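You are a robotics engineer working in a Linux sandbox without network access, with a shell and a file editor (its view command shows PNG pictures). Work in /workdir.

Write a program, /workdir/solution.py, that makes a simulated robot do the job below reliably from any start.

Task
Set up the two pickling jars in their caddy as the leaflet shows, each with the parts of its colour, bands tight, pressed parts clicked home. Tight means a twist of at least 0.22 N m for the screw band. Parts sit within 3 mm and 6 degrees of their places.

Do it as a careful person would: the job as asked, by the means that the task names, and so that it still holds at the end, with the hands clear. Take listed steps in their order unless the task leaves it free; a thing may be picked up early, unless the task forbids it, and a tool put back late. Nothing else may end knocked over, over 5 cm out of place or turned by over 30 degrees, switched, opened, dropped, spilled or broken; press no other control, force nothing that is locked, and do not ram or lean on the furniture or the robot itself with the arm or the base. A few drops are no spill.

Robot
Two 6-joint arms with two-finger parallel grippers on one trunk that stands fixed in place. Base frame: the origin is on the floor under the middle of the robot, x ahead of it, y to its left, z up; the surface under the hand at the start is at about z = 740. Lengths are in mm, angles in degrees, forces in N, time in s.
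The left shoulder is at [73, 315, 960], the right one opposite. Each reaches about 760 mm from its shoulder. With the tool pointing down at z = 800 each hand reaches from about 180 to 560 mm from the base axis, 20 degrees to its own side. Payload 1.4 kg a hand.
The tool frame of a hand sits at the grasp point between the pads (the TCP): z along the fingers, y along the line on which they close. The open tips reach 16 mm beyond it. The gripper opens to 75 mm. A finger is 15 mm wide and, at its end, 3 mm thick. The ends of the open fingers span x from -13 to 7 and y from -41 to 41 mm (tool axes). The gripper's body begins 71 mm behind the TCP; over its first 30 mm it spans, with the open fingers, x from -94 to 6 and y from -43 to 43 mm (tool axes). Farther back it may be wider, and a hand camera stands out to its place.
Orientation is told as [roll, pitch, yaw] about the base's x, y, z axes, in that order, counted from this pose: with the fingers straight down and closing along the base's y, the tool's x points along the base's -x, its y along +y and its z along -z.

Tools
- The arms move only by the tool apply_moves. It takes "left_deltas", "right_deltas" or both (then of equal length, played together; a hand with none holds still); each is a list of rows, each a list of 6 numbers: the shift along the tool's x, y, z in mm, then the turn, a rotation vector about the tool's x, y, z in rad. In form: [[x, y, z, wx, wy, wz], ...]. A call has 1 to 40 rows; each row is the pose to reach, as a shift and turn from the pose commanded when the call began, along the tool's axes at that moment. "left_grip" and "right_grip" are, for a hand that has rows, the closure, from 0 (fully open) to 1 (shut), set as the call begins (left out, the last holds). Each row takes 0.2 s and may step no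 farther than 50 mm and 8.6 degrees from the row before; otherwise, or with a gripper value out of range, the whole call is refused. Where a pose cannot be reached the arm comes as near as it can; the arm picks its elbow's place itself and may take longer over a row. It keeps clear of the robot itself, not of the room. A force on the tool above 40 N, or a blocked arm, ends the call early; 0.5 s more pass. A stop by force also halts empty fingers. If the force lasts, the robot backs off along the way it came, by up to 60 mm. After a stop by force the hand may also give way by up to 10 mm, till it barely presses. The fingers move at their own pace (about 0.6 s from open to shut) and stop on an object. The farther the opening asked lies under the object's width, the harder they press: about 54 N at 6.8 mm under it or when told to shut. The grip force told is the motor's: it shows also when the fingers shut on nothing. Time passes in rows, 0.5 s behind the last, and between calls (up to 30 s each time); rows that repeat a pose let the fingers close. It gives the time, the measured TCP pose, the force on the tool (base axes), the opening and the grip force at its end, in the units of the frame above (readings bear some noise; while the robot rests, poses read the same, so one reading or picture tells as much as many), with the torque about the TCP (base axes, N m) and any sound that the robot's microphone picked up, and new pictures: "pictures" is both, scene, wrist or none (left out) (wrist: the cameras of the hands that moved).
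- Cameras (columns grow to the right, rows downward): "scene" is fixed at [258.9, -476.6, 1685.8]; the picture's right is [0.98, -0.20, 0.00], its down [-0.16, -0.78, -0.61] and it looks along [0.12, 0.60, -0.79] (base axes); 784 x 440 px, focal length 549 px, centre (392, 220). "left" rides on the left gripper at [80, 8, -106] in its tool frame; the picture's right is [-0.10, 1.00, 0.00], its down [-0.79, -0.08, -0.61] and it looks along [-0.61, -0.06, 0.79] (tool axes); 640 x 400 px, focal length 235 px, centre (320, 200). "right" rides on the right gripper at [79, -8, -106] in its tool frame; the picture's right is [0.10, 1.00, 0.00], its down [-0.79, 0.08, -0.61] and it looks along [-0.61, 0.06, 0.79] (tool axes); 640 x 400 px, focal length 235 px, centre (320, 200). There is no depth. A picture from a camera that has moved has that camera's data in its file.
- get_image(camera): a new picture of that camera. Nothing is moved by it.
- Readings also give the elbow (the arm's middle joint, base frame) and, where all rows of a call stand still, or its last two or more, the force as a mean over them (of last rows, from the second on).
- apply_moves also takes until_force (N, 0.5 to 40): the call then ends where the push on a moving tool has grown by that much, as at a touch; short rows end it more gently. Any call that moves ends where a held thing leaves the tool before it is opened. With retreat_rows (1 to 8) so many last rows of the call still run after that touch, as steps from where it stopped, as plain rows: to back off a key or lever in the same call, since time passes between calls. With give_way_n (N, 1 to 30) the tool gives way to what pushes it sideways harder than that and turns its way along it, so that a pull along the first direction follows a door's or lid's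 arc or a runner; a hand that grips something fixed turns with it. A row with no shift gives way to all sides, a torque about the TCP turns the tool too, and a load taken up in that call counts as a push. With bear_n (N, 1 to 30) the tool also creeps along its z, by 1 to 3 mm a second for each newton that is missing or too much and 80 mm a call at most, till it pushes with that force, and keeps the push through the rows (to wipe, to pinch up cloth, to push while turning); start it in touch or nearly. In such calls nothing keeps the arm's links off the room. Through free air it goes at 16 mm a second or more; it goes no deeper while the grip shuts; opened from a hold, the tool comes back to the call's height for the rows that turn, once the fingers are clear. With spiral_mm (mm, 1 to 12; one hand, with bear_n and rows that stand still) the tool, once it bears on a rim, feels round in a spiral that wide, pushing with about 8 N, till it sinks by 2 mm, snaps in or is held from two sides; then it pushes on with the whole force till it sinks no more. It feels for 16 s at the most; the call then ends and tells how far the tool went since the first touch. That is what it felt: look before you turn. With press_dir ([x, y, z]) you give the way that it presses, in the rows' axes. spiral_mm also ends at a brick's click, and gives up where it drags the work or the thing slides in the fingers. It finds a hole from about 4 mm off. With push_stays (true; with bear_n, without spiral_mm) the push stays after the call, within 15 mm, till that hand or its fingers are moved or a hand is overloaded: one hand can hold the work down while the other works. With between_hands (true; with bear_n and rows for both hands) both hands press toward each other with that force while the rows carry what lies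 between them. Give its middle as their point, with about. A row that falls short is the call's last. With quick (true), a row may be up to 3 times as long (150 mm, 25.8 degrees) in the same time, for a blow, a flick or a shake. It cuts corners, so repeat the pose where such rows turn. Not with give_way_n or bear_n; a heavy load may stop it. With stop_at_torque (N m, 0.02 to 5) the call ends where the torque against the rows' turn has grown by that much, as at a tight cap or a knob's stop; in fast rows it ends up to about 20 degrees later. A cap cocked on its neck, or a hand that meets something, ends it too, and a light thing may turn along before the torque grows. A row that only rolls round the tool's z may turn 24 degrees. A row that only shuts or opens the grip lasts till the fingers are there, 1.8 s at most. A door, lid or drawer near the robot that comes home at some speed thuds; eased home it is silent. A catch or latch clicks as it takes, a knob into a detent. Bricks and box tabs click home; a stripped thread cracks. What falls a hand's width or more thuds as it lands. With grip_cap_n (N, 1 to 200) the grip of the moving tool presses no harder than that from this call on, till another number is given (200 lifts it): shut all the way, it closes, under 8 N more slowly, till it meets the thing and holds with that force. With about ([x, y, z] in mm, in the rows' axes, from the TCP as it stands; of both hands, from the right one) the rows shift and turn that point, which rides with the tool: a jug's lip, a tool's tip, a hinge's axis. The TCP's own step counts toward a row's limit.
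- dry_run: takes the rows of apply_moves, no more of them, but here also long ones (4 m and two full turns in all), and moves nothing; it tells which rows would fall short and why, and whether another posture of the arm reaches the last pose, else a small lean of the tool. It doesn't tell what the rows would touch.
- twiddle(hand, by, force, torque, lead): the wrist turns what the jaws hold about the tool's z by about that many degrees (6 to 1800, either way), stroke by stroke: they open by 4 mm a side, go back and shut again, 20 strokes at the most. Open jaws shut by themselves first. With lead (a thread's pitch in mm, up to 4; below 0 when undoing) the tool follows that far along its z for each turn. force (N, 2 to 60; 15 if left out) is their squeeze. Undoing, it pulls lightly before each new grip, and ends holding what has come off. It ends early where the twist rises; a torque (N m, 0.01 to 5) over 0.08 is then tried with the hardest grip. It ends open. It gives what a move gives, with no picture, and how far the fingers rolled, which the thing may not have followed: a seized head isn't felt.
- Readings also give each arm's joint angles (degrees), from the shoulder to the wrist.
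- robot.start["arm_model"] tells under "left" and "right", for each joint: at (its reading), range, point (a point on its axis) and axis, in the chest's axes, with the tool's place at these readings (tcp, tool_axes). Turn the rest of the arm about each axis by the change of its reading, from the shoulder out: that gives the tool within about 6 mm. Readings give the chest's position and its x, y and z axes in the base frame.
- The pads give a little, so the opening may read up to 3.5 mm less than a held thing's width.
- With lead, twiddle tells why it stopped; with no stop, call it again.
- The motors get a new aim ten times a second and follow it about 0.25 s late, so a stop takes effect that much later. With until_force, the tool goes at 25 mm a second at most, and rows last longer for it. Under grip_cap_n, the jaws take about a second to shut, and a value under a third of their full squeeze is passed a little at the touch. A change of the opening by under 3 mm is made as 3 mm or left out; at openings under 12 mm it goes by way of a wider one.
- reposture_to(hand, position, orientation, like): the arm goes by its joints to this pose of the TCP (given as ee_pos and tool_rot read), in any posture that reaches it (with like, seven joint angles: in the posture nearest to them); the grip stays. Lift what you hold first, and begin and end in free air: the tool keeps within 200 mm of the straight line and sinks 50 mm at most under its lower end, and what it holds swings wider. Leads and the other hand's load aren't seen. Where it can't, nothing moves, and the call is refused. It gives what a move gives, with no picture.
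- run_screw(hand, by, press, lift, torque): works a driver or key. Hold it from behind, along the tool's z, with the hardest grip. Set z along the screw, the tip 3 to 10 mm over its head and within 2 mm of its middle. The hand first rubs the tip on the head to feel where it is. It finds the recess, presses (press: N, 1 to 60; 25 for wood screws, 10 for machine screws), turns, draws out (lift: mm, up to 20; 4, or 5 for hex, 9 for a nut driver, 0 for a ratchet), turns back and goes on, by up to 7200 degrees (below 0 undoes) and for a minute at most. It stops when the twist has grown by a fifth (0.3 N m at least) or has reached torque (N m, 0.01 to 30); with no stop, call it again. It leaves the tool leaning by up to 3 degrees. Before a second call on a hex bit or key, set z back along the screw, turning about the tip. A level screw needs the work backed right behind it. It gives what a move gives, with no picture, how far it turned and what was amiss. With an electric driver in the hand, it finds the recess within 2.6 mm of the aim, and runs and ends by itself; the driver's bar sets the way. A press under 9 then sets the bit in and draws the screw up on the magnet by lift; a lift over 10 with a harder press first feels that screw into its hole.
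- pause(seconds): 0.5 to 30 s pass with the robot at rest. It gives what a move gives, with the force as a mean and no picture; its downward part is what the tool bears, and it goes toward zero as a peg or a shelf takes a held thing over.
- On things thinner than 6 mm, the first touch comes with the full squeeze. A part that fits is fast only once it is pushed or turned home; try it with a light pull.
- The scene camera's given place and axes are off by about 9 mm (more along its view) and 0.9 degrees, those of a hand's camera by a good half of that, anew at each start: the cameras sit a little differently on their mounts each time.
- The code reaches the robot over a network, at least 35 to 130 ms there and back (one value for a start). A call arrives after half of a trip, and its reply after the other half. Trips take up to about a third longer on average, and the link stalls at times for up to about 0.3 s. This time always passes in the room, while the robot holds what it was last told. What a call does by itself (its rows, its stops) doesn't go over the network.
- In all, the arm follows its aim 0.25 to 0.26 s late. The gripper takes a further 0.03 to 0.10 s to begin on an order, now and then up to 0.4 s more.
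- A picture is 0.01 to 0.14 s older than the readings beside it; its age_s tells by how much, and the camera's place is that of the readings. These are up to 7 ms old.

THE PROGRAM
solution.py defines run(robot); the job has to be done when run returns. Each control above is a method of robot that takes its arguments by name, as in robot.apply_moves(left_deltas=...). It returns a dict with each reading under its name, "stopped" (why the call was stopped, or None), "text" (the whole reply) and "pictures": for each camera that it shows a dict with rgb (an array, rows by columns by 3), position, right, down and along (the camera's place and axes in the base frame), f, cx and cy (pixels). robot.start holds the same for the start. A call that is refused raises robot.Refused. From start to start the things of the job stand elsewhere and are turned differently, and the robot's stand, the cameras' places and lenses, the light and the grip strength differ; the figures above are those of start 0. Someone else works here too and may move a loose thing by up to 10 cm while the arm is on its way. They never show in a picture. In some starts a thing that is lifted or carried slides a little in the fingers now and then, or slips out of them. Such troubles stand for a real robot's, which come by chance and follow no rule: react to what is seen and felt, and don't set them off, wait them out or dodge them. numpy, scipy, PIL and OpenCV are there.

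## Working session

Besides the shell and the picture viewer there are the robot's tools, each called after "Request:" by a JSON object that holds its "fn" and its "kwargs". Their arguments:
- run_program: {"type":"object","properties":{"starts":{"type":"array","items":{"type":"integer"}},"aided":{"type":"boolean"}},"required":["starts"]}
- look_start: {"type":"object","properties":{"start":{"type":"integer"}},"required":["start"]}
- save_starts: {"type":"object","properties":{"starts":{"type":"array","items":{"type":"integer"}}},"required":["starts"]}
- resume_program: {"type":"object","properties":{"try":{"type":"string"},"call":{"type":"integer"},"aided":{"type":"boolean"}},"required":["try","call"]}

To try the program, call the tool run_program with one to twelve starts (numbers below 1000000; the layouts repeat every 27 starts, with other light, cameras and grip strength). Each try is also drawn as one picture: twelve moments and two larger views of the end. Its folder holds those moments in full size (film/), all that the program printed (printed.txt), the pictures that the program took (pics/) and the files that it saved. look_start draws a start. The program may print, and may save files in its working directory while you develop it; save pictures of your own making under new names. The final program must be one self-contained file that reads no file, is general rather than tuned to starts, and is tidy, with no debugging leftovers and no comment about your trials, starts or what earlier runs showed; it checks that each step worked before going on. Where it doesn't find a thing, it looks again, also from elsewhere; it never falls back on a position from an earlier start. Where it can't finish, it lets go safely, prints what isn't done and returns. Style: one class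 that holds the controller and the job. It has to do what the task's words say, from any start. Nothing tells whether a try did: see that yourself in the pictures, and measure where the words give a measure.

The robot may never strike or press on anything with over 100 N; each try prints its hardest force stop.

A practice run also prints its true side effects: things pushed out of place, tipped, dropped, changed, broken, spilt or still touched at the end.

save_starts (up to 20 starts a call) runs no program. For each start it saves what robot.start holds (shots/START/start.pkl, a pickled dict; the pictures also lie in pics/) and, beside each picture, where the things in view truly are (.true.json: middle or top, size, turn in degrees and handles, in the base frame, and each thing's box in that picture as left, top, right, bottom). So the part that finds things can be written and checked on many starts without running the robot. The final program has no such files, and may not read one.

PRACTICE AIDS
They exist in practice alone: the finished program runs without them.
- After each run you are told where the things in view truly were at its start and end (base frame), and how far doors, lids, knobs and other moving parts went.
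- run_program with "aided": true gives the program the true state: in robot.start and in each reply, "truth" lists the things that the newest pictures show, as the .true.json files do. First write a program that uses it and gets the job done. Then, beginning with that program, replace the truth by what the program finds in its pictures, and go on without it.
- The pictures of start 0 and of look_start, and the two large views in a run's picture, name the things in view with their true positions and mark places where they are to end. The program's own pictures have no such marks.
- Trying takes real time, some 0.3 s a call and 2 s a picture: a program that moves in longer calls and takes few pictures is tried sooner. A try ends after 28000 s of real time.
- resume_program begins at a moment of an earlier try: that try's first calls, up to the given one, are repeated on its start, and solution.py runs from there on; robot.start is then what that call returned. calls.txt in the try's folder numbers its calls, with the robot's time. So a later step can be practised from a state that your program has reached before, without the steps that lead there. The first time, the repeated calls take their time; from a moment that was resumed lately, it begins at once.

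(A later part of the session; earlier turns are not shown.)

```bash
cd /workdir && cat src/e_model.py
```

```text
# ---------------------------------------------------------------- the job

SIDES = ("left", "right")
COLOURS = ("purple", "orange")
STACK = ("jar", "weight", "lid", "band", "grommet", "airlock", "bell", "cap")
PICKLES = {"purple": "cabbage", "orange": "carrot"}
PLAIN = {"caddy": "brown", "weight": "white", "bell": "white", "band": "metal",
         "tamper": "wood", "holder": "wood", "block": "wood"}
MAP = np.stack(np.meshgrid(np.arange(100, 1200, 10.0), np.arange(-1000, 1000, 10.0), TABLE, indexing="ij"), -1)[:, :, 0]


# How a part is held: its width, the lowest height of the fingertips, the squeeze, its weight, the best lean of the
# fingers with its leeway, and the most roll, in degrees. Where it goes: on what and how high; how far above that place it
# meets the mouth, below which height it stays in when let go, and at which it is let go or rests under the given push.
# How it lies: the height of its widest section, and the tilts at which it can rest, the usual one first.
COLUMNS = "width floor squeeze weight lean leeway roll on height depth stays rest push waist tilts".split()
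PARTS = {kind: Record(**dict(zip(COLUMNS, row))) for kind, row in {
    "jar": (50, 91, 200, 3.8, -10, 25, 0, "caddy", 10, 24, 2.8, 0, 2, 50, (0,)),
    "weight": (13.6, 15, 30, 0.4, -20, 10, 10, "jar", 73.3, 29, 4.3, 1.5, 0, 5, (0, 90, 128)),
    "lid": (23.8, 9, 40, 0, -10, 25, 0, "jar", 97, 5, 2.8, 0, 6, 6, (0, 141, 180)),
    "band": (58, 2.5, 40, 0, -5, 20, 0, "jar", 92.3, 12, 9.2, 6.2, 4, 7, (0, 90, 180)),
    "grommet": (22, 9.5, 6, 0, -10, 20, 20, "lid", 10.5, 7.5, 3, 2, 6, 12.5, (0, 56, 90, 180)),
    "airlock": (33, 30, 30, 0, -10, 20, 0, "grommet", 2.5, 14.5, 11.5, 5, 0, 38, (90, 180)),
    "bell": (22, 24, 15, 0, -10, 25, 30, "airlock", 26, 34, 22, 11.5, 0, 17, (0, 90, 180)),
    "cap": (39, 2.5, 30, 0, -10, 20, 0, "airlock", 49, 11, 8, 1, 4, 6, (0, 90, 180)),
    "tamper": (22, 83, 30, 0.2, -20, 25, 0, "caddy", 10, 24, 2.8, 0, 2, 89, (0, 90))}.items()}
CLICKING = ("grommet", "airlock", "cap")
FASTENED = CLICKING + ("band",)
LOOSE = ("weight", "bell")
TIGHT = 0.4
RELAY, HOPELESS = 5, 60
INNER_VIEWS = [(280, 300, 950, -25, 3), (300, 110, 950, -5, 0), (450, 120, 980, -35, -20), (440, 310, 980, -5, -15)]
OUTER_VIEWS = [(470, 500, 980, 10, -18), (300, 500, 950, 35, 0)]


def ancestors(thing):
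    return [thing] + ancestors(thing.parent) if hasattr(thing, "kind") else []


def title(thing):
    return f"{thing.jar} {thing.kind}" if thing.jar else thing.kind


def tilt(pose):
    return np.degrees(np.arccos(np.clip(pose[2, 2], -1, 1)))


def pad_height(thing, pitch):
    """How high above a part's foot the pads take it: to fit it, or to set it upright."""
    part, tips = PARTS[thing.kind], 7 * (abs(np.cos(pitch)) + abs(np.sin(pitch)))
    if not thing.righting:
        return part.floor + tips
    return np.where(np.cos(pitch) > 0, np.maximum(part.waist, 2.5 + tips), np.minimum(part.waist, thing.form.height - 2.5 - tips))


def standing(yaw=0.0):
    return frame(R=spin(2, yaw))


def resting(kind, tilt, yaws):
    """Poses of a thing on the plane z = 0, its middle above the origin and its top tipped toward each yaw."""
    form, angle = SHAPES[kind], np.radians(tilt)
    height = max((s.r * np.sin(angle) + (form.height / 2 - s.z) * np.cos(angle)).max() for s in form.hull)
    return list(frame(height * UP, spin(2, np.asarray(yaws)) @ spin(1, angle)) @ frame(-form.middle))


def stances(kind, upset=False):
    """The poses in which a thing may lie on the table: as it is laid out or, after a fall, all."""
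    turns, tilts = SHAPES[kind].turns, PARTS[kind].tilts[:None if upset else 1] if kind in PARTS else (0,)
    return [pose for tilt in tilts for pose in resting(kind, tilt, np.radians(
        np.arange(0, 360 / turns, 7.5) if turns else np.arange(0, 360, 15 if tilt % 180 else 360)))]


class Mishap(Exception):
    """A move did not go as planned."""


class DeadEnd(Mishap):
    """Trying the same again would not help."""


class Pickler:
    """The controller and the job."""

    def __init__(self, robot):
        self.robot = robot
        self.covariance = np.zeros((0, 0))
        self.nodes, self.chance = [], np.random.default_rng(0)
        self.arms = [self.new_arm(side, robot.start) for side in SIDES]
        self.things = [self.new_thing(kind, colour) for kind in STACK for colour in COLOURS]
        self.caddy, self.tamper, self.holder = (self.new_thing(kind) for kind in ("caddy", "tamper", "holder"))
        self.things += [self.caddy, self.tamper, self.holder, self.new_thing("block"), self.new_thing("block")]
        self.stand_tamper()
        self.leaflet, self.active, self.order = None, self.arms[0], []
        self.table = np.zeros(MAP.shape[:2], bool)
        self.table_edges = np.zeros((0, 3))

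    # ------------------------------------------------------------ the model and its filter

    def new_slot(self, covariance):
        size = len(self.covariance)
        self.covariance = np.pad(self.covariance, (0, len(covariance)))
        self.covariance[size:, size:] = covariance
        return slice(size, size + len(covariance))

    def new_node(self, parent, local, covariance, **rest):
        slot = self.new_slot(covariance)
        self.nodes.append(Record(parent=parent, local=local, slot=slot, loose=np.zeros((6, 6)), **rest))
        return self.nodes[-1]

    def new_thing(self, kind, colour=None):
        shade = PICKLES[colour] if kind == "jar" else PLAIN.get(kind, colour)
        return self.new_node(None, frame(), np.zeros((6, 6)), kind=kind, jar=colour, shade=shade, form=SHAPES[kind],
                             known=False, sought=False, upset=False, seen=None, misses=0, snags=0, fast=False, done=False,
                             righting=False, width=0, clearest=0, faces=np.zeros(4))

    def new_arm(self, side, start):
        geometry = arm_geometry(start["arm_model"][side], np.round(start["chest position"]))
        foot = geometry.points[0]
        base = self.new_node(None, frame(foot), doubt((15, 6, 6), (0.4, 0.8, 0.01)))
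        arm = Record(side=side, geometry=geometry, base=base, errors=np.zeros(JOINT_DOUBT.shape), held=None,
                     slot=self.new_slot(np.diag(JOINT_DOUBT.ravel() ** 2)), slack=np.zeros(6), load=np.zeros(3),
                     outward=np.sign(foot[1]), opening=start[side + "_gripper_width"], astray=False, out=False,
                     green=np.array([0.0, -0.18, 4.7]), shut=False, goal=np.zeros(6), shunned=[])
        arm.q = arm.command = self.joints_read(arm, start)
        arm.present = arm.q, arm.slack
        picture = start["pictures"][side]
        axes = Rotation.from_matrix(np.c_[picture["right"], picture["down"], picture["along"]]).as_matrix()
        mount = inverse(tool_at(geometry, arm.q)) @ frame(picture["position"], axes)
        arm.camera = self.new_node(arm, mount, doubt(5, 0.5))
        arm.fingers = self.new_node(arm, frame(), np.zeros((6, 6)), kind="fingers", form=SHAPES["fingers"], shade="dark")
        return arm

    @staticmethod
    def joints_read(arm, reply):
        """The joint readings, sharpened by the finer reading of the tool's position."""
        q = arm.geometry.sign * (np.radians(reply[arm.side + "_joint angles"])[JOINTS] - REST)
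        poses = links(arm.geometry, q)
        rates = np.cross(joint_axes(poses), poses[6, :3, 3] - poses[:6, :3, 3])
        return q + rates @ np.linalg.solve(rates.T @ rates + 2e4 * np.eye(3), reply[arm.side + "_ee_pos"] - poses[6, :3, 3])

    def locate(self, node):
        """A node's pose in the base frame, and how the filter's state moves it. An arm stands for its tool."""
        if node is None:
            return np.eye(4), np.zeros((6, len(self.covariance)))
        if hasattr(node, "geometry"):
            T, rates = self.locate(node.base)
            terms = error_terms(node.geometry, node.q, node.load, node.slack)
            poses = T @ frame(-node.geometry.points[0]) @ links(node.geometry, node.q + (terms * node.errors).sum(0))
            axes = joint_axes(poses)
            screws = np.c_[np.cross(poses[:6, :3, 3], axes), axes].T
            rates[:, node.slot] = (screws[:, None] * terms).reshape(6, -1)
            return poses[6], rates
        T, rates = self.locate(node.parent)
        T = T @ node.local
        rates[:, node.slot] = adjoint(T)
        return T, rates

    def pose(self, node):
        if node is None or hasattr(node, "geometry"):
            return self.locate(node)[0]
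        return self.pose(node.parent) @ node.local

    def middle(self, thing):
        return apply(self.pose(thing), thing.form.middle[None])[0]

    def relative(self, origin, node):
        (A, origin_rates), (B, rates) = self.locate(origin), self.locate(node)
        return inverse(A) @ B, adjoint(inverse(B)) @ (rates - origin_rates)

    def attach(self, thing, parent, local, covariance, loose=np.zeros((6, 6))):
        """Starts a thing's estimate anew, at a pose in its parent's frame; loose is how it may shift unnoticed."""
        thing.parent, thing.local, thing.loose, thing.known, thing.misses = parent, local, loose, True, 0
        self.covariance[thing.slot], self.covariance[:, thing.slot] = 0, 0
        self.covariance[thing.slot, thing.slot] = covariance

    def stand_tamper(self):
        self.attach(self.tamper, self.holder, frame(HOLDER_FLOOR * UP), doubt((0.7, 0.7, 0.3), (1.5, 1.5, 0)))
        self.tamper.known, self.tamper.upset = self.holder.known, False

    def put_on_table(self, thing, pose, shift, turn):
        axes = np.kron(np.eye(2), pose[:3, :3])
        turns = bool(thing.form.turns or abs(pose[2, 2]) < 0.95)
        self.attach(thing, None, pose, axes.T @ doubt((shift, shift, 0.1), (0.1, 0.1, turn * turns)) @ axes,
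                    axes.T @ doubt((3, 3, 0), (0, 0, turns * min(200 / thing.form.radius, 8))) @ axes)

    def assume(self, arm, q, slack):
        """Takes a new posture; the drift of the joints fades with the way gone."""
        keep = np.exp(-abs(q - arm.q).sum() / np.radians(25) - 0.03)
        drift = np.arange(6, 12) + arm.slot.start
        arm.q, arm.slack = q, slack
        arm.errors[1] *= keep
        self.covariance[drift] *= keep
        self.covariance[:, drift] *= keep
        self.covariance[drift, drift] += (1 - keep ** 2) * JOINT_DOUBT[1] ** 2

    def correct(self, origin, node, fitted):
        """The iterated update of the filter by a pose that was fitted to a picture."""
        H, b, total = fitted.H, fitted.b, np.zeros(len(self.covariance))
        for _ in range(3):
            A, rates = self.relative(origin, node)
            gain = self.covariance @ rates.T @ np.linalg.inv(np.eye(6) + H @ rates @ self.covariance @ rates.T)
            change = gain @ (b - H @ (pose_to_step(inverse(fitted.A) @ A) - rates @ total)) - total
            total += change
            steps = step_to_pose(np.array([change[other.slot] for other in self.nodes]))
            for other, step in zip(self.nodes, steps):
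                other.local = other.local @ step
            for arm in self.arms:
                arm.errors += change[arm.slot].reshape(JOINT_DOUBT.shape)
            if abs(change).max() < 0.5:
                break
        self.covariance -= gain @ H @ rates @ self.covariance
        self.covariance = (self.covariance + self.covariance.T) / 2

    # ------------------------------------------------------------ seeing

    def new_view(self, arm, picture):
        view = Record(arm=arm, q=arm.q, slack=arm.slack, opening=arm.opening, rgb=picture["rgb"], f=picture["f"],
                      centre=np.array([picture["cx"], picture["cy"]]) - 0.5, mask=np.zeros(picture["rgb"].shape[:2], bool))
        view.mask = gripper_mask(view, inverse(arm.camera.local), view.opening)
        arm.green = develop(view, arm.green)
        return view

    def recall(self, view):
        """Puts the arm of the model where it stood for a picture, and gives the camera's pose."""
        if view.arm.q is not view.q:
            self.assume(view.arm, view.q, view.slack)
        return self.pose(view.arm.camera)

    def visible(self, view, thing, points, A, absent=None):
        """Which points of a thing neither the gripper nor any known thing hides, but for the absent one."""
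        P = apply(A, points)
        if thing.kind == "fingers":
            return in_sight(view, P, False) & (points[:, 2] > -45)
        at_tool = apply(view.arm.camera.local, P)
        between = (abs(at_tool[:, 1]) < view.opening / 2 + 1) & (length(at_tool) < 60)
        seen = in_sight(view, P, ~between)
        camera = self.pose(view.arm.camera)
        for other in self.things:
            if other.known and other is not absent and seen.any():
                B = inverse(A) if other is thing else inverse(self.pose(other)) @ camera
                seen[seen] = ~hidden(other.form, apply(B, P[seen]), B[:3, 3])
        return seen

    def shown_edges(self, view, things, absent=None):
        """Points and tangents, in the camera's frame, of those edges of things that are in sight."""
        found = []
        for thing in things:
            A = self.relative(view.arm.camera, thing)[0]
            points, tangents = edges(view, thing.form, A)
            found.append(np.c_[apply(A, points), tangents @ A[:3, :3].T][self.visible(view, thing, points, A, absent)])
        return np.hsplit(np.vstack(found), 2)

    def observe(self, view, thing, start=None, thorough=False):
        """Fits a thing to a picture and learns from it. True if it's there, False if not, None if out of sight."""
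        expected, rates = self.relative(view.arm.camera, thing)
        spread, loose = rates @ self.covariance @ rates.T, thing.loose * (4 if thorough else 1)
        start = expected if start is None else start
        trials = [(start, spread, False), (start, spread, True)] + [(start, spread + loose, True)] * bool(loose.any())
        if thorough:
            steps = self.chance.multivariate_normal(np.zeros(6), spread + loose, 16, check_valid="ignore")
            trials += [(A, spread + loose, True) for A in start @ step_to_pose(steps)]
        best, mistakable = None, thing.shade in COLOURS and thing.parent and not (thing.done or thing.fast)
        if mistakable:
            backdrop, tangents = self.shown_edges(view, ancestors(self.seat_of(thing)[0])[:2], thing)
            marks = on_edges(view, backdrop, tangents)
        for A, covariance, coarse in trials:
            fitted = fit(view, thing.form, thing.shade, A, expected, covariance,
                         lambda points, A: self.visible(view, thing, points, A), coarse)
            if fitted and mistakable:
                behind = hidden(thing.form, apply(inverse(fitted.A), backdrop), inverse(fitted.A)[:3, 3])
                fitted.merit -= 2 * max(marks[behind].sum() / (behind.sum() + 6) - 0.3, 0)
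            margin = 0.03 if covariance is spread or not thing.parent else 0.14
            if fitted and (not best or fitted.merit > best.merit + margin and (fitted.count > 40 or covariance is spread)):
                best = fitted
            if best and best.merit > 0.45 + 0.1 * thorough:
                break
        thing.fitted = best
        if not best or best.merit < (0.4 if thing.kind == "fingers" else -0.08 if thing.parent in self.arms else 0):
            return False if best else None
        if misfit(best, expected, spread) > 25:
            self.covariance[thing.slot, thing.slot] += loose
        self.correct(view.arm.camera, thing, best)
        if thing.kind == "jar":
            self.read_label(view, thing)
        return True

    def observe_all(self, view):
        """Fits the things that appear large enough, the largest first, and notes which were seen."""
        camera = self.recall(view)
        for thing in self.things:
            thing.seen, thing.size = None, thing.form.bound * view.f / length(self.pose(thing)[:3, 3] - camera[:3, 3])
        for thing in sorted(self.things, key=lambda thing: -thing.size):
            if thing.known and thing.size > 7 and not (thing.done and thing.kind in LOOSE):
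                thing.seen = self.observe(view, thing)

    def distrust(self, arm, factor):
        """Takes into the filter that an arm's joints may have drifted more than usual."""
        drift = np.arange(6, 12) + arm.slot.start
        self.covariance[drift, drift] += (factor * JOINT_DOUBT[1]) ** 2

    def refit_stack(self, view, jar):
        """Searches for a jar and the parts on it as one body, if together they fit the picture badly."""
        parts = [thing for thing in self.things if jar in ancestors(thing) and (thing.done or thing.fast) and thing.kind not in LOOSE]
        P, tangents = self.shown_edges(view, parts)
        marks = on_edges(view, P, tangents)
        if len(parts) < 2 or len(P) < 100 or marks.mean() > 0.6:
            return
        shifts = self.chance.normal(0, (2, 2, 1), (200, 3)) @ self.pose(view.arm.camera)[:3, :3]
        scores = [on_edges(view, P + shift, tangents).mean() for shift in shifts]
        if max(scores) > marks.mean() + 0.05:
            self.covariance[jar.slot, jar.slot] += doubt((1.5, 1.5, 0.5), (0, 0, 1))
            self.distrust(view.arm, 4)
            start = frame(shifts[np.argmax(scores)]) @ self.relative(view.arm.camera, parts[-1])[0]
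            self.correct(view.arm.camera, parts[-1], Record(A=start, H=np.linalg.inv(doubt(0.7, 30)), b=np.zeros(6)))
            for thing in parts[::-1] * 2:
                thing.seen = self.observe(view, thing)

    def read_label(self, view, jar):
        """Gathers for each face of a jar how surely it shows the label, a band lighter than the strips beside it."""
        A = self.relative(view.arm.camera, jar)[0]
        spots = LABEL + np.array([[[x, 0, z] for x in np.linspace(-16, 16, 13)] for z in (-16, -8, 8, 16)])
        for face in range(4):
            eye = inverse(A @ standing(face * np.pi / 2))[:3, 3] - LABEL
            points = spots @ spin(2, face * np.pi / 2).T
            seen = self.visible(view, jar, points.reshape(-1, 3), A).reshape(4, -1).all(0)
            if -eye[1] > 0.3 * length(eye) and seen.sum() > 3:
                light = np.log(sample(view.rgb, project(view, apply(A, points[:, seen])))[..., 1:] + 4).mean(-1)
                contrast = min(np.median(light[1] - light[0]), np.median(light[2] - light[3]))
                jar.faces[face] = np.clip(jar.faces[face] + np.clip(contrast / 0.15 - 1.3, -1, 1) * seen.mean(), -4, 4)

    def face_label(self, jar):
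        """Turns a jar's frame to its likeliest label, and tells whether that is sure."""
        best = jar.faces.argmax()
        turn = adjoint(standing(best * np.pi / 2))
        jar.local, jar.faces = jar.local @ standing(best * np.pi / 2), np.roll(jar.faces, -best)
        jar.loose = turn.T @ jar.loose @ turn
        self.covariance[jar.slot] = turn.T @ self.covariance[jar.slot]
        self.covariance[:, jar.slot] = self.covariance[:, jar.slot] @ turn
        return jar.faces[0] - jar.faces[1:].max() > 1.4

    def covered(self, view, camera, shade):
        """The pixels taken by the gripper, by known things, and by surroundings that may look like this shade."""
        image = np.zeros(view.mask.shape, np.uint8)
        for thing in self.things:
            if thing.known:
                image |= silhouette(view, patches(thing.form.hull), inverse(camera) @ self.pose(thing))
        if shade in ("white", "metal", "wood"):
            image |= silhouette(view, [(np.vstack([LEAFLET, LEAFLET * [1, 1, 0]]), 1)], inverse(camera) @ self.leaflet)
        if shade in ("white", "metal"):
            image |= self.on_table(on_plane(view, camera, np.dstack(np.indices(image.shape)[::-1]), TABLE)) < 0
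        return grown(image, 2) | view.mask

    def find_caddy(self, views):
        """Finds the caddy in pictures of cameras that may still be far off, and sets those right by it."""
        caddy, found = self.caddy, []
        for view in views:
            found += sightings(view, self.recall(view), caddy.form, caddy.shade, stances("caddy"), view.mask)
        found = sorted((s for s in found if s.overlap > 0.65), key=lambda s: -s.overlap * s.shown ** 2)
        for s in found:
            s.pose = inverse(s.camera) @ s.pose
        for s in found:
            pose = self.recall(s.view) @ s.pose
            ways = [s.pose, s.pose @ standing(np.pi)]
            if not caddy.known:
                votes = [sum(sample(tint(s.view, colour), project(s.view, apply(A, np.array(list(product(
                    x + np.arange(-20, 21, 5), TAG_Y + np.arange(-20, 21, 4), [34])))))[None]).mean()
                    * (colour == "purple") for colour, x in POCKETS.items()) for A in ways]
                if max(votes) > 25:
                    start = ways[np.argmax(votes)]
                    pose = self.recall(s.view) @ start
                    self.put_on_table(caddy, frame([*pose[:2, 3], TABLE], spin(2, heading(pose[:3, 0]))), 40, 10)
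                    caddy.known = bool(self.observe(s.view, caddy, start))
            elif length(pose[:2, 3] - caddy.local[:2, 3]) < 90:
                self.observe(s.view, caddy, ways[int(pose[:3, 0] @ caddy.local[:3, 0] < 0)])

    def map_table(self, views):
        """Marks where the table was seen, and takes the outline of that."""
        for view in views:
            P = apply(inverse(self.recall(view)), MAP)
            green = sample(tint(view, "table"), project(view, P)) > 200
            self.table |= green & in_sight(view, P) & (length(P) < 1000)
        solid_part = cv2.morphologyEx(np.uint8(self.table), cv2.MORPH_OPEN, np.ones((5, 5), np.uint8))
        _, labels, boxes, _ = cv2.connectedComponentsWithStats(np.uint8(grown(solid_part, 7)))
        if len(boxes) > 1:
            cells = np.float32(MAP[solid_part * labels == 1 + boxes[1:, 4].argmax()][:, :2])
            box = cv2.boxPoints(cv2.minAreaRect(cells)).astype(float)
            middles = (box + np.roll(box, 1, axis=0)) / 2
            normals = (middles - box.mean(0)) / length(middles - box.mean(0))[:, None]
            self.table_edges = np.c_[normals, (normals * middles).sum(1)]

    def on_table(self, points):
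        """How far points lie inside the table's outline."""
        return (self.table_edges[:, 2] - points[..., :2] @ self.table_edges[:, :2].T).min(-1)

    def find_leaflet(self, views):
        """Searches the pose at which the leaflet's margin is white, with no white just beyond it."""
        across, up = LEAFLET[0] - LEAFLET[1], LEAFLET[2] - LEAFLET[1]

        def border(inset):
            u, v = np.array([(a, b) for a, b in product(np.linspace(0, 1, 9), np.linspace(0, 1, 5))
                             if a in (0, 1) or b == 0]).T[:, :, None]
            return (LEAFLET[1] + u * across + v * up
                    + inset * ((1 - 2 * u) * across / length(across) + (1 - 2 * v) * up / length(up)))

        cameras = [inverse(self.recall(view)) for view in views]
        best, spans = np.array([750, self.pose(self.caddy)[1, 3], 0]), np.array([300, 360, 0.6])
        for count, gap in ((25, 30), (9, 14), (9, 8), (9, 5)):
            grid = best + spans * np.array(list(product(np.linspace(-1, 1, count), repeat=3)))
            poses = frame(np.c_[grid[:, :2], np.full(len(grid), TABLE)], spin(2, grid[:, 2]))
            score = np.zeros(len(grid))
            for sign in (1, -1):
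                points = apply(poses, border(sign * gap)).astype(np.float32)
                for view, camera in zip(views, cameras):
                    P = apply(camera.astype(np.float32), points)
                    score += sign * (in_sight(view, P) * (sample(tint(view, "white"), project(view, P)) - 100)).sum(1)
            best, spans = grid[score.argmax()], spans * 3 / (count - 1)
        self.leaflet = poses[score.argmax()]

    def find(self, wanted, views):
        """Looks for things on the table; each goes to the spot at which most pictures show its shape."""
        groups = {(thing.kind, thing.shade, thing.upset): [] for thing in wanted}
        for view in views:
            camera = self.recall(view)
            covers = {shade: self.covered(view, camera, shade) for shade in {thing.shade for thing in wanted}}
            for (kind, shade, upset), found in groups.items():
                form = SHAPES["stand" if kind == "holder" and self.tamper.parent is self.holder else kind]
                found += sightings(view, camera, form, shade, stances(kind, upset), covers[shade])
        choices = []
        for key, found in groups.items():
            for s in found:
                s.spot = apply(s.pose, SHAPES[key[0]].middle[None])[0]
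                s.worth = (s.overlap - 0.3) ** 2 * s.shown * min(s.area / 200, 1)
            choices += [(s.overlap > 0.6, sum(t.worth for t in found if length(t.spot - s.spot) < 15) + s.worth, key, s)
                        for s in found if (s.overlap > 0.6 or key[0] == "airlock") and self.on_table(s.spot) > 0]
        for *_, key, s in sorted(choices, key=lambda choice: choice[:2], reverse=True):
            thing = next((t for t in wanted if not t.known and (t.kind, t.shade, t.upset) == key), None)
            room = self.room(np.vstack([s.spot, apply(s.pose, corners(SHAPES[key[0]]))]), [t for t in self.things if t.known])
            if (thing and room[0] > 6 and room.min() > -4
                    and self.covered(s.view, self.recall(s.view), None)[s.pixels].mean() < 0.4):
                before, thing.faces = thing.local if thing.local[2, 3] else s.pose, np.zeros(4)
                if thing is self.caddy and s.pose[:3, 0] @ before[:3, 0] < 0:
                    s.pose = s.pose @ standing(np.pi)
                self.put_on_table(thing, s.pose, 5, 8)
                if self.observe(s.view, thing, inverse(s.camera) @ s.pose):
                    self.mark(thing, True)
                else:
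                    thing.known, thing.local = False, before

    def room(self, points, things, within=90.0):
        """The distance of points from the nearest of these things, up to a limit."""
        result = np.full(points.shape[:-1], within)
        for thing in things:
            T = self.pose(thing)
            near = length(points - apply(T, thing.form.middle[None])[0]) < thing.form.bound + within
            if near.any():
                result[near] = np.minimum(result[near], distance(thing.form, apply(inverse(T), points[near])))
        return result

    def missing(self):
        return [thing for thing in self.things if not thing.known and thing.parent is None]

    def mark(self, thing, known):
        """Notes a thing as found or as lost, with all that sits on it."""
        for other in self.things:
            if thing in ancestors(other):
                other.known, other.sought = known, False

    def lose(self, thing):
        """Notes that a part has fallen, somewhere below the place where it was."""
        self.put_on_table(thing, frame([*self.middle(thing)[:2], TABLE]), 5, 5)
        thing.known, thing.sought, thing.upset, thing.fast = False, False, True, False

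    def confirm(self, view, thing):
        """Searches a picture thoroughly for a thing that it didn't show at once; gives it up after repeated misses."""
        if thing.seen and thing.parent in self.arms:
            thing.clearest = max(thing.clearest, thing.fitted.merit)
            if thing.fitted.merit < thing.clearest - 0.25:
                self.observe(view, thing, thorough=True)
        if thing.known and thing.seen is False:
            thing.seen = self.observe(view, thing, thorough=True)
            thing.misses = 0 if thing.seen else thing.misses + 1
            if thing.misses > 2 and thing.parent is None:
                self.mark(thing, False)
            elif thing.misses > 2 and thing.parent not in self.arms and not (thing.fast or thing.done):
                self.lose(thing)
        return thing.known and thing.seen is not False

    def follow_changes(self, view):
        """Gives up the places of things that a picture doesn't show there, and looks for all that is missing."""
        camera = self.recall(view)
        for thing in self.things:
            if thing.seen:
                thing.misses = 0
            elif thing.seen is False and thing.parent is None and thing.fitted.count > 30:
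                place = (silhouette(view, thing.form.tinted, inverse(camera) @ thing.local) > 0) & ~view.mask
                bare = place.sum() > 40 and tint(view, "table")[place].mean() > 150
                thing.misses += 3 if bare else thing.size > 25 and thing.fitted.coloured < 0.4
                self.mark(thing, thing.misses < 3)
        if self.missing():
            self.find(self.missing(), [view])

    def make_sense(self, views):
        """Builds the model from the pictures of the survey."""
        for view in views:
            self.observe(view, view.arm.fingers, thorough=True)
        for view in views:
            view.mask = gripper_mask(view, inverse(view.arm.camera.local), view.opening)
        self.find_caddy(views)
        if not self.caddy.known:
            return
        self.map_table(views)
        self.find_leaflet(views)
        for coloured in (False, False, True, True):
            wanted = [thing for thing in self.missing() if coloured or thing.shade not in COLOURS]
            if wanted:
                self.find(wanted, views)
                for view in views:
                    self.observe_all(view)
        self.table[:] = False
        self.map_table(views)
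        self.find_leaflet(views)
```

```bash
cd /workdir && cat src/f_move.py src/g_plan.py
```

```text
    # ------------------------------------------------------------ moving

    def take(self, reply):
        """Takes in the readings of a reply."""
        for arm in self.arms:
            q = self.joints_read(arm, reply)
            if abs(q - arm.q).max() > 0.002 or arm is self.active:
                self.assume(arm, q, np.clip(arm.slack + (q - arm.q) / np.radians(0.2), -1, 1))
            arm.present, arm.opening = (arm.q, arm.slack), reply[arm.side + "_gripper_width"]
            arm.force = np.array(reply.get(arm.side + "_mean force", reply[arm.side + "_ft_force"]))
            arm.moment = np.array(reply[arm.side + "_moment"])
        self.listen(reply.get("heard", ""))

    def listen(self, heard):
        """Counts the push fits that hold on the jar next to the hand; one that pops open is taken for the uppermost."""
        tool = self.pose(self.active)[:3, 3]
        jar = min(self.things[:2], key=lambda jar: length(self.middle(jar) - tool))
        fits = [thing for thing in self.things if thing.kind in CLICKING and thing.jar == jar.jar and thing.parent]
        count = sum(thing.fast for thing in fits) + heard.count("snap") - heard.count("pop")
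        for index, thing in enumerate(fits):
            thing.fast, thing.done = index < count, thing.done and index < count

    def return_to_present(self):
        """Puts the arms of the model back, after earlier pictures were recalled."""
        for arm in self.arms:
            self.assume(arm, *arm.present)

    def rejoin(self, arm):
        """Sets the command to the present posture, since a call that ends early leaves it unknown."""
        q, tool = arm.q, tool_at(arm.geometry, arm.q)
        with suppress(self.robot.Refused):
            self.take(self.robot.reposture_to(
                hand=arm.side, position=tool[:3, 3].tolist(),
                orientation=Rotation.from_matrix(tool[:3, :3] @ DOWN).as_euler("xyz", degrees=True).tolist(),
                like=np.insert(np.degrees(REST + arm.geometry.sign * q), 2, 0).tolist()))
            arm.command, arm.astray = q, False

    def send(self, arm, commands, opening=None, **options):
        """Plays rows of joint commands, in as many calls as they need; gives the last reply."""
        if arm.astray:
            self.rejoin(arm)
        self.active, commands = arm, subdivided(arm.geometry, arm.command, commands)
        if opening is not None:
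            options[arm.side + "_grip"], arm.shut = 1 - opening / OPEN, opening == 0
        for first in range(0, len(commands), 40):
            part = commands[first:first + 40]
            rows = pose_to_step(inverse(tool_at(arm.geometry, arm.command)) @ tool_at(arm.geometry, part))
            reply = self.robot.apply_moves(**{arm.side + "_deltas": rows.tolist()}, **options)
            self.take(reply)
            arm.command = part[-1]
            if reply["stopped"] or "out of reach" in reply["text"]:
                arm.command, arm.astray = arm.q, True
                if reply["stopped"] and "stop_at_torque" in options:
                    break
                raise Mishap(reply["stopped"] or "the arm can't get there")
        return reply

    def true_links(self, arm, q):
        errors = (error_terms(arm.geometry, q, arm.load, arm.slack) * arm.errors).sum(-2)
        return self.pose(arm.base) @ frame(-arm.geometry.points[0]) @ links(arm.geometry, q + errors)

    def joints_to(self, arm, T):
        """The joint readings at which the tool truly stands at T."""
        q = true = joints_for(arm.geometry, frame(arm.geometry.points[0]) @ inverse(self.pose(arm.base)) @ T)
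        for _ in range(2):
            q = true - (error_terms(arm.geometry, q, arm.load, arm.slack) * arm.errors).sum(-2)
        return q

    def yielding(self, arm, force, point=None, twist=0.0):
        """How far the command has to lead the joints for the tool to exert a force and a twist about the vertical."""
        poses = self.true_links(arm, arm.q)
        point = poses[6, :3, 3] if point is None else point
        return (torques(poses, point, force) + np.multiply.outer(twist, joint_axes(poses)[:, 2])) / STIFFNESS

    def follow(self, arm, postures, speed, **options):
        """Moves through free air along postures, with the command ahead by what friction and load hold back."""
        path = np.vstack([arm.q, paced(arm.geometry, [arm.q, *postures], speed)])
        lead, commands = arm.command - arm.q, []
        for step, q in zip(np.diff(path, axis=0), path[1:]):
            steady = FRICTION * np.sign(step) - self.yielding(arm, arm.load)
            lead = lead + (steady - lead) * np.minimum(abs(step) / (2 * FRICTION), 1)
            commands.append(q + lead)
        return self.send(arm, commands, **options)

    def shortfall(self, arm, q, T):
        """By how many mm a posture, kept within the joints' limits, misses a pose."""
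        tool = self.true_links(arm, np.clip(q, *arm.geometry.limits.T))[..., 6, :, :]
        return length(apply(tool, FINGER) - apply(T, FINGER)).max(-1)

    def glide(self, arm, goal, speed=12, **options):
        """Moves the tool along a straight line."""
        start = self.pose(arm)
        step, shares = pose_to_step(inverse(start) @ goal), np.linspace(0, 1, 7)[1:, None]
        tools = start @ step_to_pose(shares * step)
        postures = self.joints_to(arm, tools)
        if self.shortfall(arm, postures, tools).max() > 6:
            raise Mishap("a pose is out of reach")
        return self.follow(arm, postures, speed, **options)

    def settle(self, arm, goal, sideways, upward, tries=4):
        """Repeats a short move until the held thing's foot, or else the pads, are within these tolerances."""
        point = np.r_[arm.held.local[:3, 3] if arm.held else PAD, 1]
        for _ in range(tries):
            tool = self.pose(arm)
            miss, turn = (tool - goal) @ point, pose_to_step(inverse(tool) @ goal)[3:]
            if length(miss[:2]) < sideways and abs(miss[2]) < upward and length(turn) < 0.025:
                break
            self.glide(arm, goal)

    def grip(self, arm, opening, force=200):
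        """Sets the fingers and waits for them."""
        self.send(arm, [arm.command], opening, grip_cap_n=force)
        for _ in range(4):
            before = arm.opening
            self.send(arm, [arm.command] * 2)
            if abs(arm.opening - before) < 0.5:
                break

    def look(self, arm):
        """Takes a picture with a hand's camera and brings the model up to date."""
        view = self.new_view(arm, self.robot.get_image(camera=arm.side)["pictures"][arm.side])
        if arm.opening > OPEN - 1:
            self.observe(view, arm.fingers)
        self.observe_all(view)
        if sum(thing.size * (1 if thing.seen else -1) for thing in self.things if thing.seen is not None) < 0:
            self.distrust(arm, 8)
            self.observe_all(view)
        for thing in self.things:
            if thing.kind == "jar" and thing.done and thing.known and thing.size > 42:
                self.refit_stack(view, thing)
        self.follow_changes(view)
        return view

    def clearance(self, arm, q, balls, ignored=(), touched=(), alone=False, credit=0):
        """The least gap between the arm and its surroundings, for each posture.

        The fingers alone may come near the things in touched, where None stands for the table.
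        The credit is added to the gap at the trunk, which the robot keeps by itself.
        """
        poses = self.true_links(arm, q)
        P = np.concatenate([apply(poses[..., 6, :, :], balls[:, :3]), arm_balls(poses)], axis=-2)
        radii = np.r_[balls[:, 3], ARM_RADII]
        fingers = 100 * (np.arange(len(radii)) < 2 * len(FINGER_BALLS))
        things = [thing for thing in self.things if thing not in ignored and thing is not arm.held]
        gaps = [P[..., 2] - TABLE + fingers * (None in touched),
                self.room(P, [thing for thing in things if thing not in touched]),
                self.room(P, [thing for thing in things if thing in touched]) + fingers]
        gaps += [edge[2] + (100 if abs(edge[1]) > 0.7 else 0) - P[..., :2] @ edge[:2]
                 for edge in self.table_edges if edge[0] > -0.7]
        if self.leaflet is not None:
            x, y, z = np.moveaxis(apply(inverse(self.leaflet), P), -1, 0)
            gaps.append(np.max([0.48 * z - 0.88 * x, abs(y) - LEAFLET[0, 1], z - LEAFLET[2, 2], -x], axis=0) - 8)
        other = self.true_links(self.other(arm), self.other(arm).q)
        centres = np.vstack([apply(other[6], np.array([[-15, 0, -30], [-44, 0, -100], [60, 0, -115]])), arm_balls(other)])
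        gaps += [length(P - centre) - radius for centre, radius in zip(centres, (70, 75, 60, 60, 50, 50)) if not alone]
        return np.minimum((np.min(gaps, axis=0) - radii).min(-1), trunk_gap(arm.geometry, q, balls) + credit)

    def other(self, arm):
        return self.arms[arm is self.arms[0]]

    def balls(self, arm):
        """Balls that fill the hand and mark the corners of what it holds."""
        load = apply(arm.held.local, corners(arm.held.form)) if arm.held else np.zeros((0, 3))
        return np.vstack([hand_balls(arm.opening), np.pad(load, ((0, 0), (0, 1)))])

    def withdraw(self, arm):
        """Takes the hand straight up, or back where it can't rise, until it is clear of everything."""
        for _ in range(4):
            tool, balls = self.pose(arm), self.balls(arm)
            now, steps = self.clearance(arm, arm.q, balls), np.arange(6, 127, 6.0)
            ways = UP - np.multiply.outer([0, 0.5, 1.5, 9], tool[:3, 2])
            goals = frame((ways / length(ways)[:, None])[:, None] * steps[:, None]) @ tool
            q = self.joints_to(arm, goals)
            gaps = self.clearance(arm, q, balls)
            rank = np.arange(len(ways))[:, None]
            fine = ((gaps > now - 1.5) | (rank == 0)) & (self.shortfall(arm, q, goals) < 3)
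            worth = np.where(np.logical_and.accumulate(fine, axis=1), np.minimum(gaps, 15) - steps / 30 - rank, -np.inf)
            if now > 10 or worth.max() < now + 1:
                break
            self.glide(arm, goals.reshape(-1, 4, 4)[worth.argmax()])

    def detours(self, arm, q):
        """Raised, drawn back and tipped postures near one end of a path, and what each costs."""
        tool = self.true_links(arm, q)[6]
        inward = (arm.geometry.points[0] - tool[:3, 3]) * [1, 1, 0]
        inward /= length(inward)
        swings = (0,) if arm.held and arm.held.kind == "jar" else (0, -0.25, 0.25)
        up, back, swing = np.array(list(product(range(0, 241, 30), (*range(0, 241, 40), -40, -80), swings))).T[..., None]
        turns = Rotation.from_rotvec(swing * np.cross(inward, UP)).as_matrix()
        postures = self.joints_to(arm, frame(tool[:3, 3] + up * UP + back * inward, turns @ tool[:3, :3]))
        fits = joint_margin(arm.geometry, postures) > 0.05
        postures[0], fits[0] = q, True
        return postures[fits], (up + 0.8 * abs(back) + 300 * abs(swing))[fits, 0]

    def route(self, arm, goal):
        """The shortest clear path to a posture, by way of one detour at each end."""
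        balls, ends = self.balls(arm), np.array([arm.q, goal])
        tips, gaps = self.true_links(arm, ends)[:, 6, :3, 3], self.clearance(arm, ends, balls, credit=14)
        (firsts, first_costs), (lasts, last_costs) = (self.detours(arm, q) for q in ends)
        costs = first_costs[:, None] + last_costs + 60 * length(firsts[:, None] - lasts)

        def clear(start, end, margin):
            q = np.linspace(start, end, int(abs(end - start).sum() / 0.04) + 3)
            away = length(self.true_links(arm, q)[:, None, 6, :3, 3] - tips)
            return (self.clearance(arm, q, balls, credit=14) > np.minimum((gaps - 2 + 0.2 * away).min(1), margin)).all()

        for margin in (22, 10):
            leaves = cache(lambda i: clear(ends[0], firsts[i], margin))
            arrives = cache(lambda j: clear(lasts[j], goal, margin))
            pairs = zip(*np.unravel_index(costs.argsort(axis=None), costs.shape))
            for i, j in islice(((i, j) for i, j in pairs if leaves(i) and arrives(j)), 1500):
                if clear(firsts[i], lasts[j], margin):
                    return [firsts[i], lasts[j], goal]
        raise Mishap("no clear path")

    def travel(self, arm, goal):
        """Takes the tool to a pose along a clear path, once the other arm is out of the way."""
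        if self.other(arm).out:
            self.park(self.other(arm))
        arm.out, arm.goal, self.active = True, self.joints_to(arm, goal), arm
        self.withdraw(arm)
        self.follow(arm, self.route(arm, arm.goal), 25 if arm.held else 40)

    def park(self, arm):
        pitch = np.radians(lean(self.pose(arm))) if arm.held and arm.held.kind == "jar" else 0.0
        goal = hand_pose((235, 400 * arm.outward, 985), 0.5 * arm.outward, pitch)
        self.withdraw(arm)
        self.follow(arm, self.route(arm, self.joints_to(arm, goal)), 40)
        arm.out = False

    # ------------------------------------------------------------ planning

    @contextmanager
    def foreseen(self, thing):
        """Shows the model as it will be at a part's turn, with the earlier parts in their seats."""
        earlier = [(t, t.parent, t.local) for t in self.order[:self.order.index(thing)] if not t.done]
        for other, *_ in earlier:
            other.parent, other.local = self.seat_of(other)
        try:
            yield
        finally:
            for other, parent, local in earlier:
                other.parent, other.local = parent, local

    def grasp_kinds(self, thing):
        """The tool's poses in a part's frame at which the pads hold it, and the leeway of their lean."""
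        part = PARTS[thing.kind]
        sideways = thing.upset or part.tilts[0] > 0 and thing.parent is not self.seat_of(thing)[0]
        pitches = np.radians(np.arange(*(-180, 180) if thing.righting else (-130, 131) if sideways else (-60, 21), 5))
        yaws = np.radians(np.arange(0, 360, 15 if thing.form.turns else 360))
        kinds = hand_pose(pad_height(thing, pitches)[:, None] * UP, yaws[:, None], pitches)
        return kinds.reshape(-1, 4, 4), 45 if sideways else part.leeway

    def grasps(self, thing, pose, kinds, support, leeway, awkward=False):
        """For each arm and each kind of grasp of a part at a pose: its cost, and the tool's best pose for it.

        Awkward grasps are searched more finely, and may have one finger lower than the other.
        """
        part, on_end = PARTS[thing.kind], abs(pose[2, 2]) > 0.97
        yaws = np.radians(np.arange(0, 360, 360 if thing.form.turns else 180 if not on_end else 5 if awkward else 15))
        most = awkward * (part.roll if on_end else 30)
        yaws, rolls = np.array(list(product(yaws, np.radians(np.arange(-most, most + 1, 10 if on_end else 5))))).T[:, :, None]
        tools = raised(rolled(pose @ standing(yaws) @ kinds, rolls), 7 * abs(rolls) * (not on_end))
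        balls = hand_balls(min(thing.width + (10 if support else 16), OPEN))
        rise = part.depth - part.rest + 15 if support else 35
        middle = apply(pose, thing.form.middle[None])
        others = [t for t in self.things if t is not thing and t not in ancestors(support)]
        possible = (tools[..., 2, 2] < 0.1) & ((apply(tools, balls[:, :3])[..., 2] - balls[:, 3]).min(-1) > TABLE - 0.5)
        cost = np.full((2,) + possible.shape, np.inf)
        for arm, row in zip(self.arms, cost):
            fits = possible & (joint_margin(arm.geometry, joints_for(arm.geometry, tools)) > -0.05)
            q = self.joints_to(arm, raised(tools[fits], np.array([[0], [rise / 2], [rise]])))
            margin = np.degrees(joint_margin(arm.geometry, q).min(0))
            fits[fits], q, margin = margin > 8, q[:, margin > 8], margin[margin > 8]
            if fits.any():
                gap = self.clearance(arm, q, balls, [thing], [None] + ancestors(support), alone=True).min(0)
                rays = (apply(tools[fits], arm.camera.local[None, :3, 3]) - middle) * np.linspace(0.15, 0.7, 7)[:, None]
                row[fits] = np.where(gap > 3, 0, np.inf) + (
                    8 * ramp(gap, 20, 0) ** 2 + 6 * ramp(margin, 30, 6) ** 2 + ((lean(tools[fits]) - part.lean) / leeway) ** 2
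                    + (q[0, :, 5] / 1.6) ** 2 + (q[0, :, 4] / 0.6) ** 2 + 3 * ramp(self.room(middle + rays, others).min(1), 6, 0)
                    + sum(3 * np.exp(-(length(q[2] - goal) / 0.4) ** 2) for goal in arm.shunned))
        cost += (rolls / 0.2) ** 2 + (12 * ramp(lean(tools), 15, 35) if support else 0)
        if thing.kind == "band" and support:
            cost += sum(np.minimum(np.roll(cost, step, axis=1), 20) for step in (-2, -1, 1, 2)) / 8
        return Record(cost=cost.min(1).ravel(), tools=tools[cost.argmin(1), np.arange(len(kinds))].reshape(-1, 4, 4))

    def free_spots(self, thing):
        """Poses on the table, well apart, at which a part could be set down; a fallen one may be let go askew."""
        form, tilts = thing.form, PARTS[thing.kind].tilts
        cells = MAP[::2, ::2].reshape(-1, 3)
        cells = cells[(self.on_table(cells) > 55) & (cells[:, 0] > 230) & (cells[:, 0] < 560) & (abs(cells[:, 1]) < 560)]
        room = self.room(cells + 8 * UP, [t for t in self.things if t is not thing], 120.0) - form.bound
        spots = []
        for cell, free in sorted(zip(cells, room), key=lambda pair: -min(pair[1], 45) + abs(pair[0][0] - 380) / 20):
            if free > 12 - form.height / 4 and all(length(cell - spot) > 70 for spot in spots):
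                spots.append(cell)
        if thing.upset:
            spots = sorted(spots[:12], key=lambda spot: length(spot - self.middle(thing)))[:5]
            steady = np.degrees(np.arctan2(form.hull[0].r[0], form.height / 2))
            tilts = [t for t in tilts if t < 180] + [share * steady for share in (0.3, 0.6) if tilts[0] == 0]
        yaws = heading(self.pose(self.caddy)[:3, 0]) + np.radians(np.arange(0, 360, 30))
        return [frame(spot) @ stand for spot in spots for t in tilts[:None if thing.upset else 1]
                for stand in resting(thing.kind, t, yaws[:None if t or form.turns else 1])]

    def plan(self, thing, away=False):
        """The next leg of a part's way: to its seat, or to a spot on the table, for a new grasp or to put it away."""
        part, pose, (support, seat) = PARTS[thing.kind], self.pose(thing), self.seat_of(thing)
        held = thing.parent in self.arms
        if not held:
            thing.righting = thing.upset and (tilt(pose) > 100 or 2 * thing.form.radius > part.width + 1)
            thing.width = 2 * thing.form.radius if thing.righting else part.width
        fresh, leeway = self.grasp_kinds(thing)

        def options(kinds, spots):
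            return [self.grasps(thing, self.pose(support) @ seat, kinds, support, leeway)] + [
                self.grasps(thing, spot, kinds, None, leeway) for spot in spots]

        def onward(spots):
            if thing.upset:
                return [RELAY * (1 + tilt(spot) / 30) for spot in spots]
            with self.foreseen(thing):
                costs = np.array([end.cost for end in options(fresh, spots)])
            legs = np.array([(costs + row).min(1) for row in costs]) + RELAY
            best = np.minimum(legs[0], (legs[1:] + legs[0, 1:, None]).min(0, initial=np.inf))
            return list(np.minimum(best[1:], HOPELESS if away else np.inf))

        if held:
            kinds = inverse(thing.local)[None]
            kinds = kinds if thing.form.turns else standing(np.pi / 2 - heading(kinds[0, :3, 1])) @ kinds
            start = Record(cost=np.array([0 if arm.held is thing else np.inf for arm in self.arms]), tools=[pose] * 2)
        else:
            kinds, start = fresh, self.grasps(thing, pose, fresh, thing.parent, leeway)
            if start.cost.min() > RELAY and thing.parent is None:
                start = self.grasps(thing, pose, fresh, None, leeway, awkward=True)
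        ends, spots, rest = options(kinds, []), [], [np.inf if away or thing.righting else 0]
        reached = np.isfinite(start.cost).any()
        if reached and (start.cost + ends[0].cost).min() + rest[0] > RELAY + 2 and (away or not self.seated(thing)):
            spots = self.free_spots(thing)
            ends, rest = options(kinds, spots), rest + onward(spots)
        total = np.array([start.cost + end.cost + more for end, more in zip(ends, rest)])
        index, way = np.unravel_index(total.argmin(), total.shape)
        return Record(arm=self.arms[2 * way // total.shape[1]], grasp=inverse(pose) @ start.tools[way], reached=reached,
                      spot=spots[index - 1] if index else None, tool=ends[index].tools[way], cost=total[index, way])

    def plan_drag(self, thing):
        """How the shut fingers, hooked over a part's far rim or into a band, can draw it to where it can be gripped."""
        pose, (kinds, leeway) = self.pose(thing), self.grasp_kinds(thing)
        body, others = apply(pose, corners(thing.form)), [t for t in self.things if t is not thing]
        foot = self.middle(thing) * [1, 1, 0]
        yaws, pitches, rolls = np.radians(list(product((-20, 0, 20), range(-65, -19, 5), range(-105, 106, 15)))).T
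        best = Record(cost=np.inf)
        for arm, aside, far in product(self.arms, np.radians(range(-45, 46, 15)), (30, 45, 60)):
            way = heading(foot - arm.geometry.points[0]) + aside
            ahead = spin(2, way)[:, 0]
            rim = body[(body @ (ahead + 2 * UP)).argmax()]
            rim = foot + rim[2] * UP + ahead * (-thing.form.solids[-1].r[-1] if thing.kind == "band" else (rim - foot) @ ahead)
            slopes = frame(rim, spin(2, way + yaws) @ spin(1, pitches) @ DOWN)
            tools, shift = slopes @ frame(HOOK, spin(2, rolls)) @ frame(-TIP), -far * ahead
            q = self.joints_to(arm, frame([30 * UP, 0 * UP, shift / 2, shift, shift + 30 * UP])[:, None] @ tools)
            margin = np.degrees(joint_margin(arm.geometry, q).min(0))
            fits = margin > 6
            if fits.any() and self.room(body + np.linspace(0.2, 1, 5)[:, None, None] * shift, others).min() > 6:
                gap = self.clearance(arm, q[:, fits], hand_balls(0), [thing], [None], alone=True).min(0)
                cost = (np.where(gap > 4, 8 * ramp(gap, 20, 0) ** 2, np.inf) + 6 * ramp(margin[fits], 30, 6) ** 2
                        + (6 * pitches ** 2 + 3 * np.cos(rolls) ** 2 + 12 * yaws ** 2)[fits] + far / 20 + 2 * aside ** 2
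                        + min(self.grasps(thing, frame(shift) @ pose, kinds, None, leeway).cost.min(), HOPELESS))
                if cost.min() < best.cost:
                    best = Record(cost=cost.min(), arm=arm, shift=shift, touch=inverse(pose) @ tools[fits][cost.argmin()])
        return best

    def barred(self, thing):
        """Whether a part had better be fetched now, because it will be hard to get at when its turn comes."""
        with self.foreseen(thing):
            later = self.plan(thing)
        return not later.reached or later.cost > 2 * RELAY + 2 and min(later.cost - 2, HOPELESS) > self.plan(thing, True).cost

    def inspect(self, point, eyes, appeal=None):
        """Looks at a point with a free hand, from a place that appeals and is apart from the earlier ones in eyes."""
        choices = []
        for arm in self.arms:
            yaws, pitches, ranges = np.array(list(product(range(-75, 76, 25), range(-45, 16, 15), (200, 240, 300, 400)))).T
            R = spin(2, heading(point - arm.geometry.points[0]) + np.radians(yaws)) @ spin(1, np.radians(pitches)) @ DOWN
            places = point - ranges[:, None] * (R @ [-0.3, 0, 0.95])
            tools = frame(places, R) @ frame(-arm.camera.local[:3, 3])
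            q = self.joints_to(arm, tools)
            fits = (joint_margin(arm.geometry, q) > 0.15) & (self.clearance(arm, q, hand_balls(OPEN), alone=True) > 35)
            blind = self.room(point + (places - point)[:, None] * np.linspace(0.25, 0.7, 7)[:, None], self.things).min(1) < 3
            choices += [(min([200, *(length(eye - other) for other in eyes)]) / 150 - far / 400 + 0.2 * (arm is self.active)
                         + (appeal(eye) if appeal else 2 * (eye - point)[2] / far) - hid, arm, tool, eye)
                        for tool, eye, far, hid in zip(tools[fits], places[fits], ranges[fits], blind[fits]) if not arm.held]
        if not choices:
            return self.look(self.active)
        _, arm, tool, eye = max(choices, key=lambda choice: choice[0])
        eyes.append(eye)
        self.travel(arm, tool)
        return self.look(arm)
```

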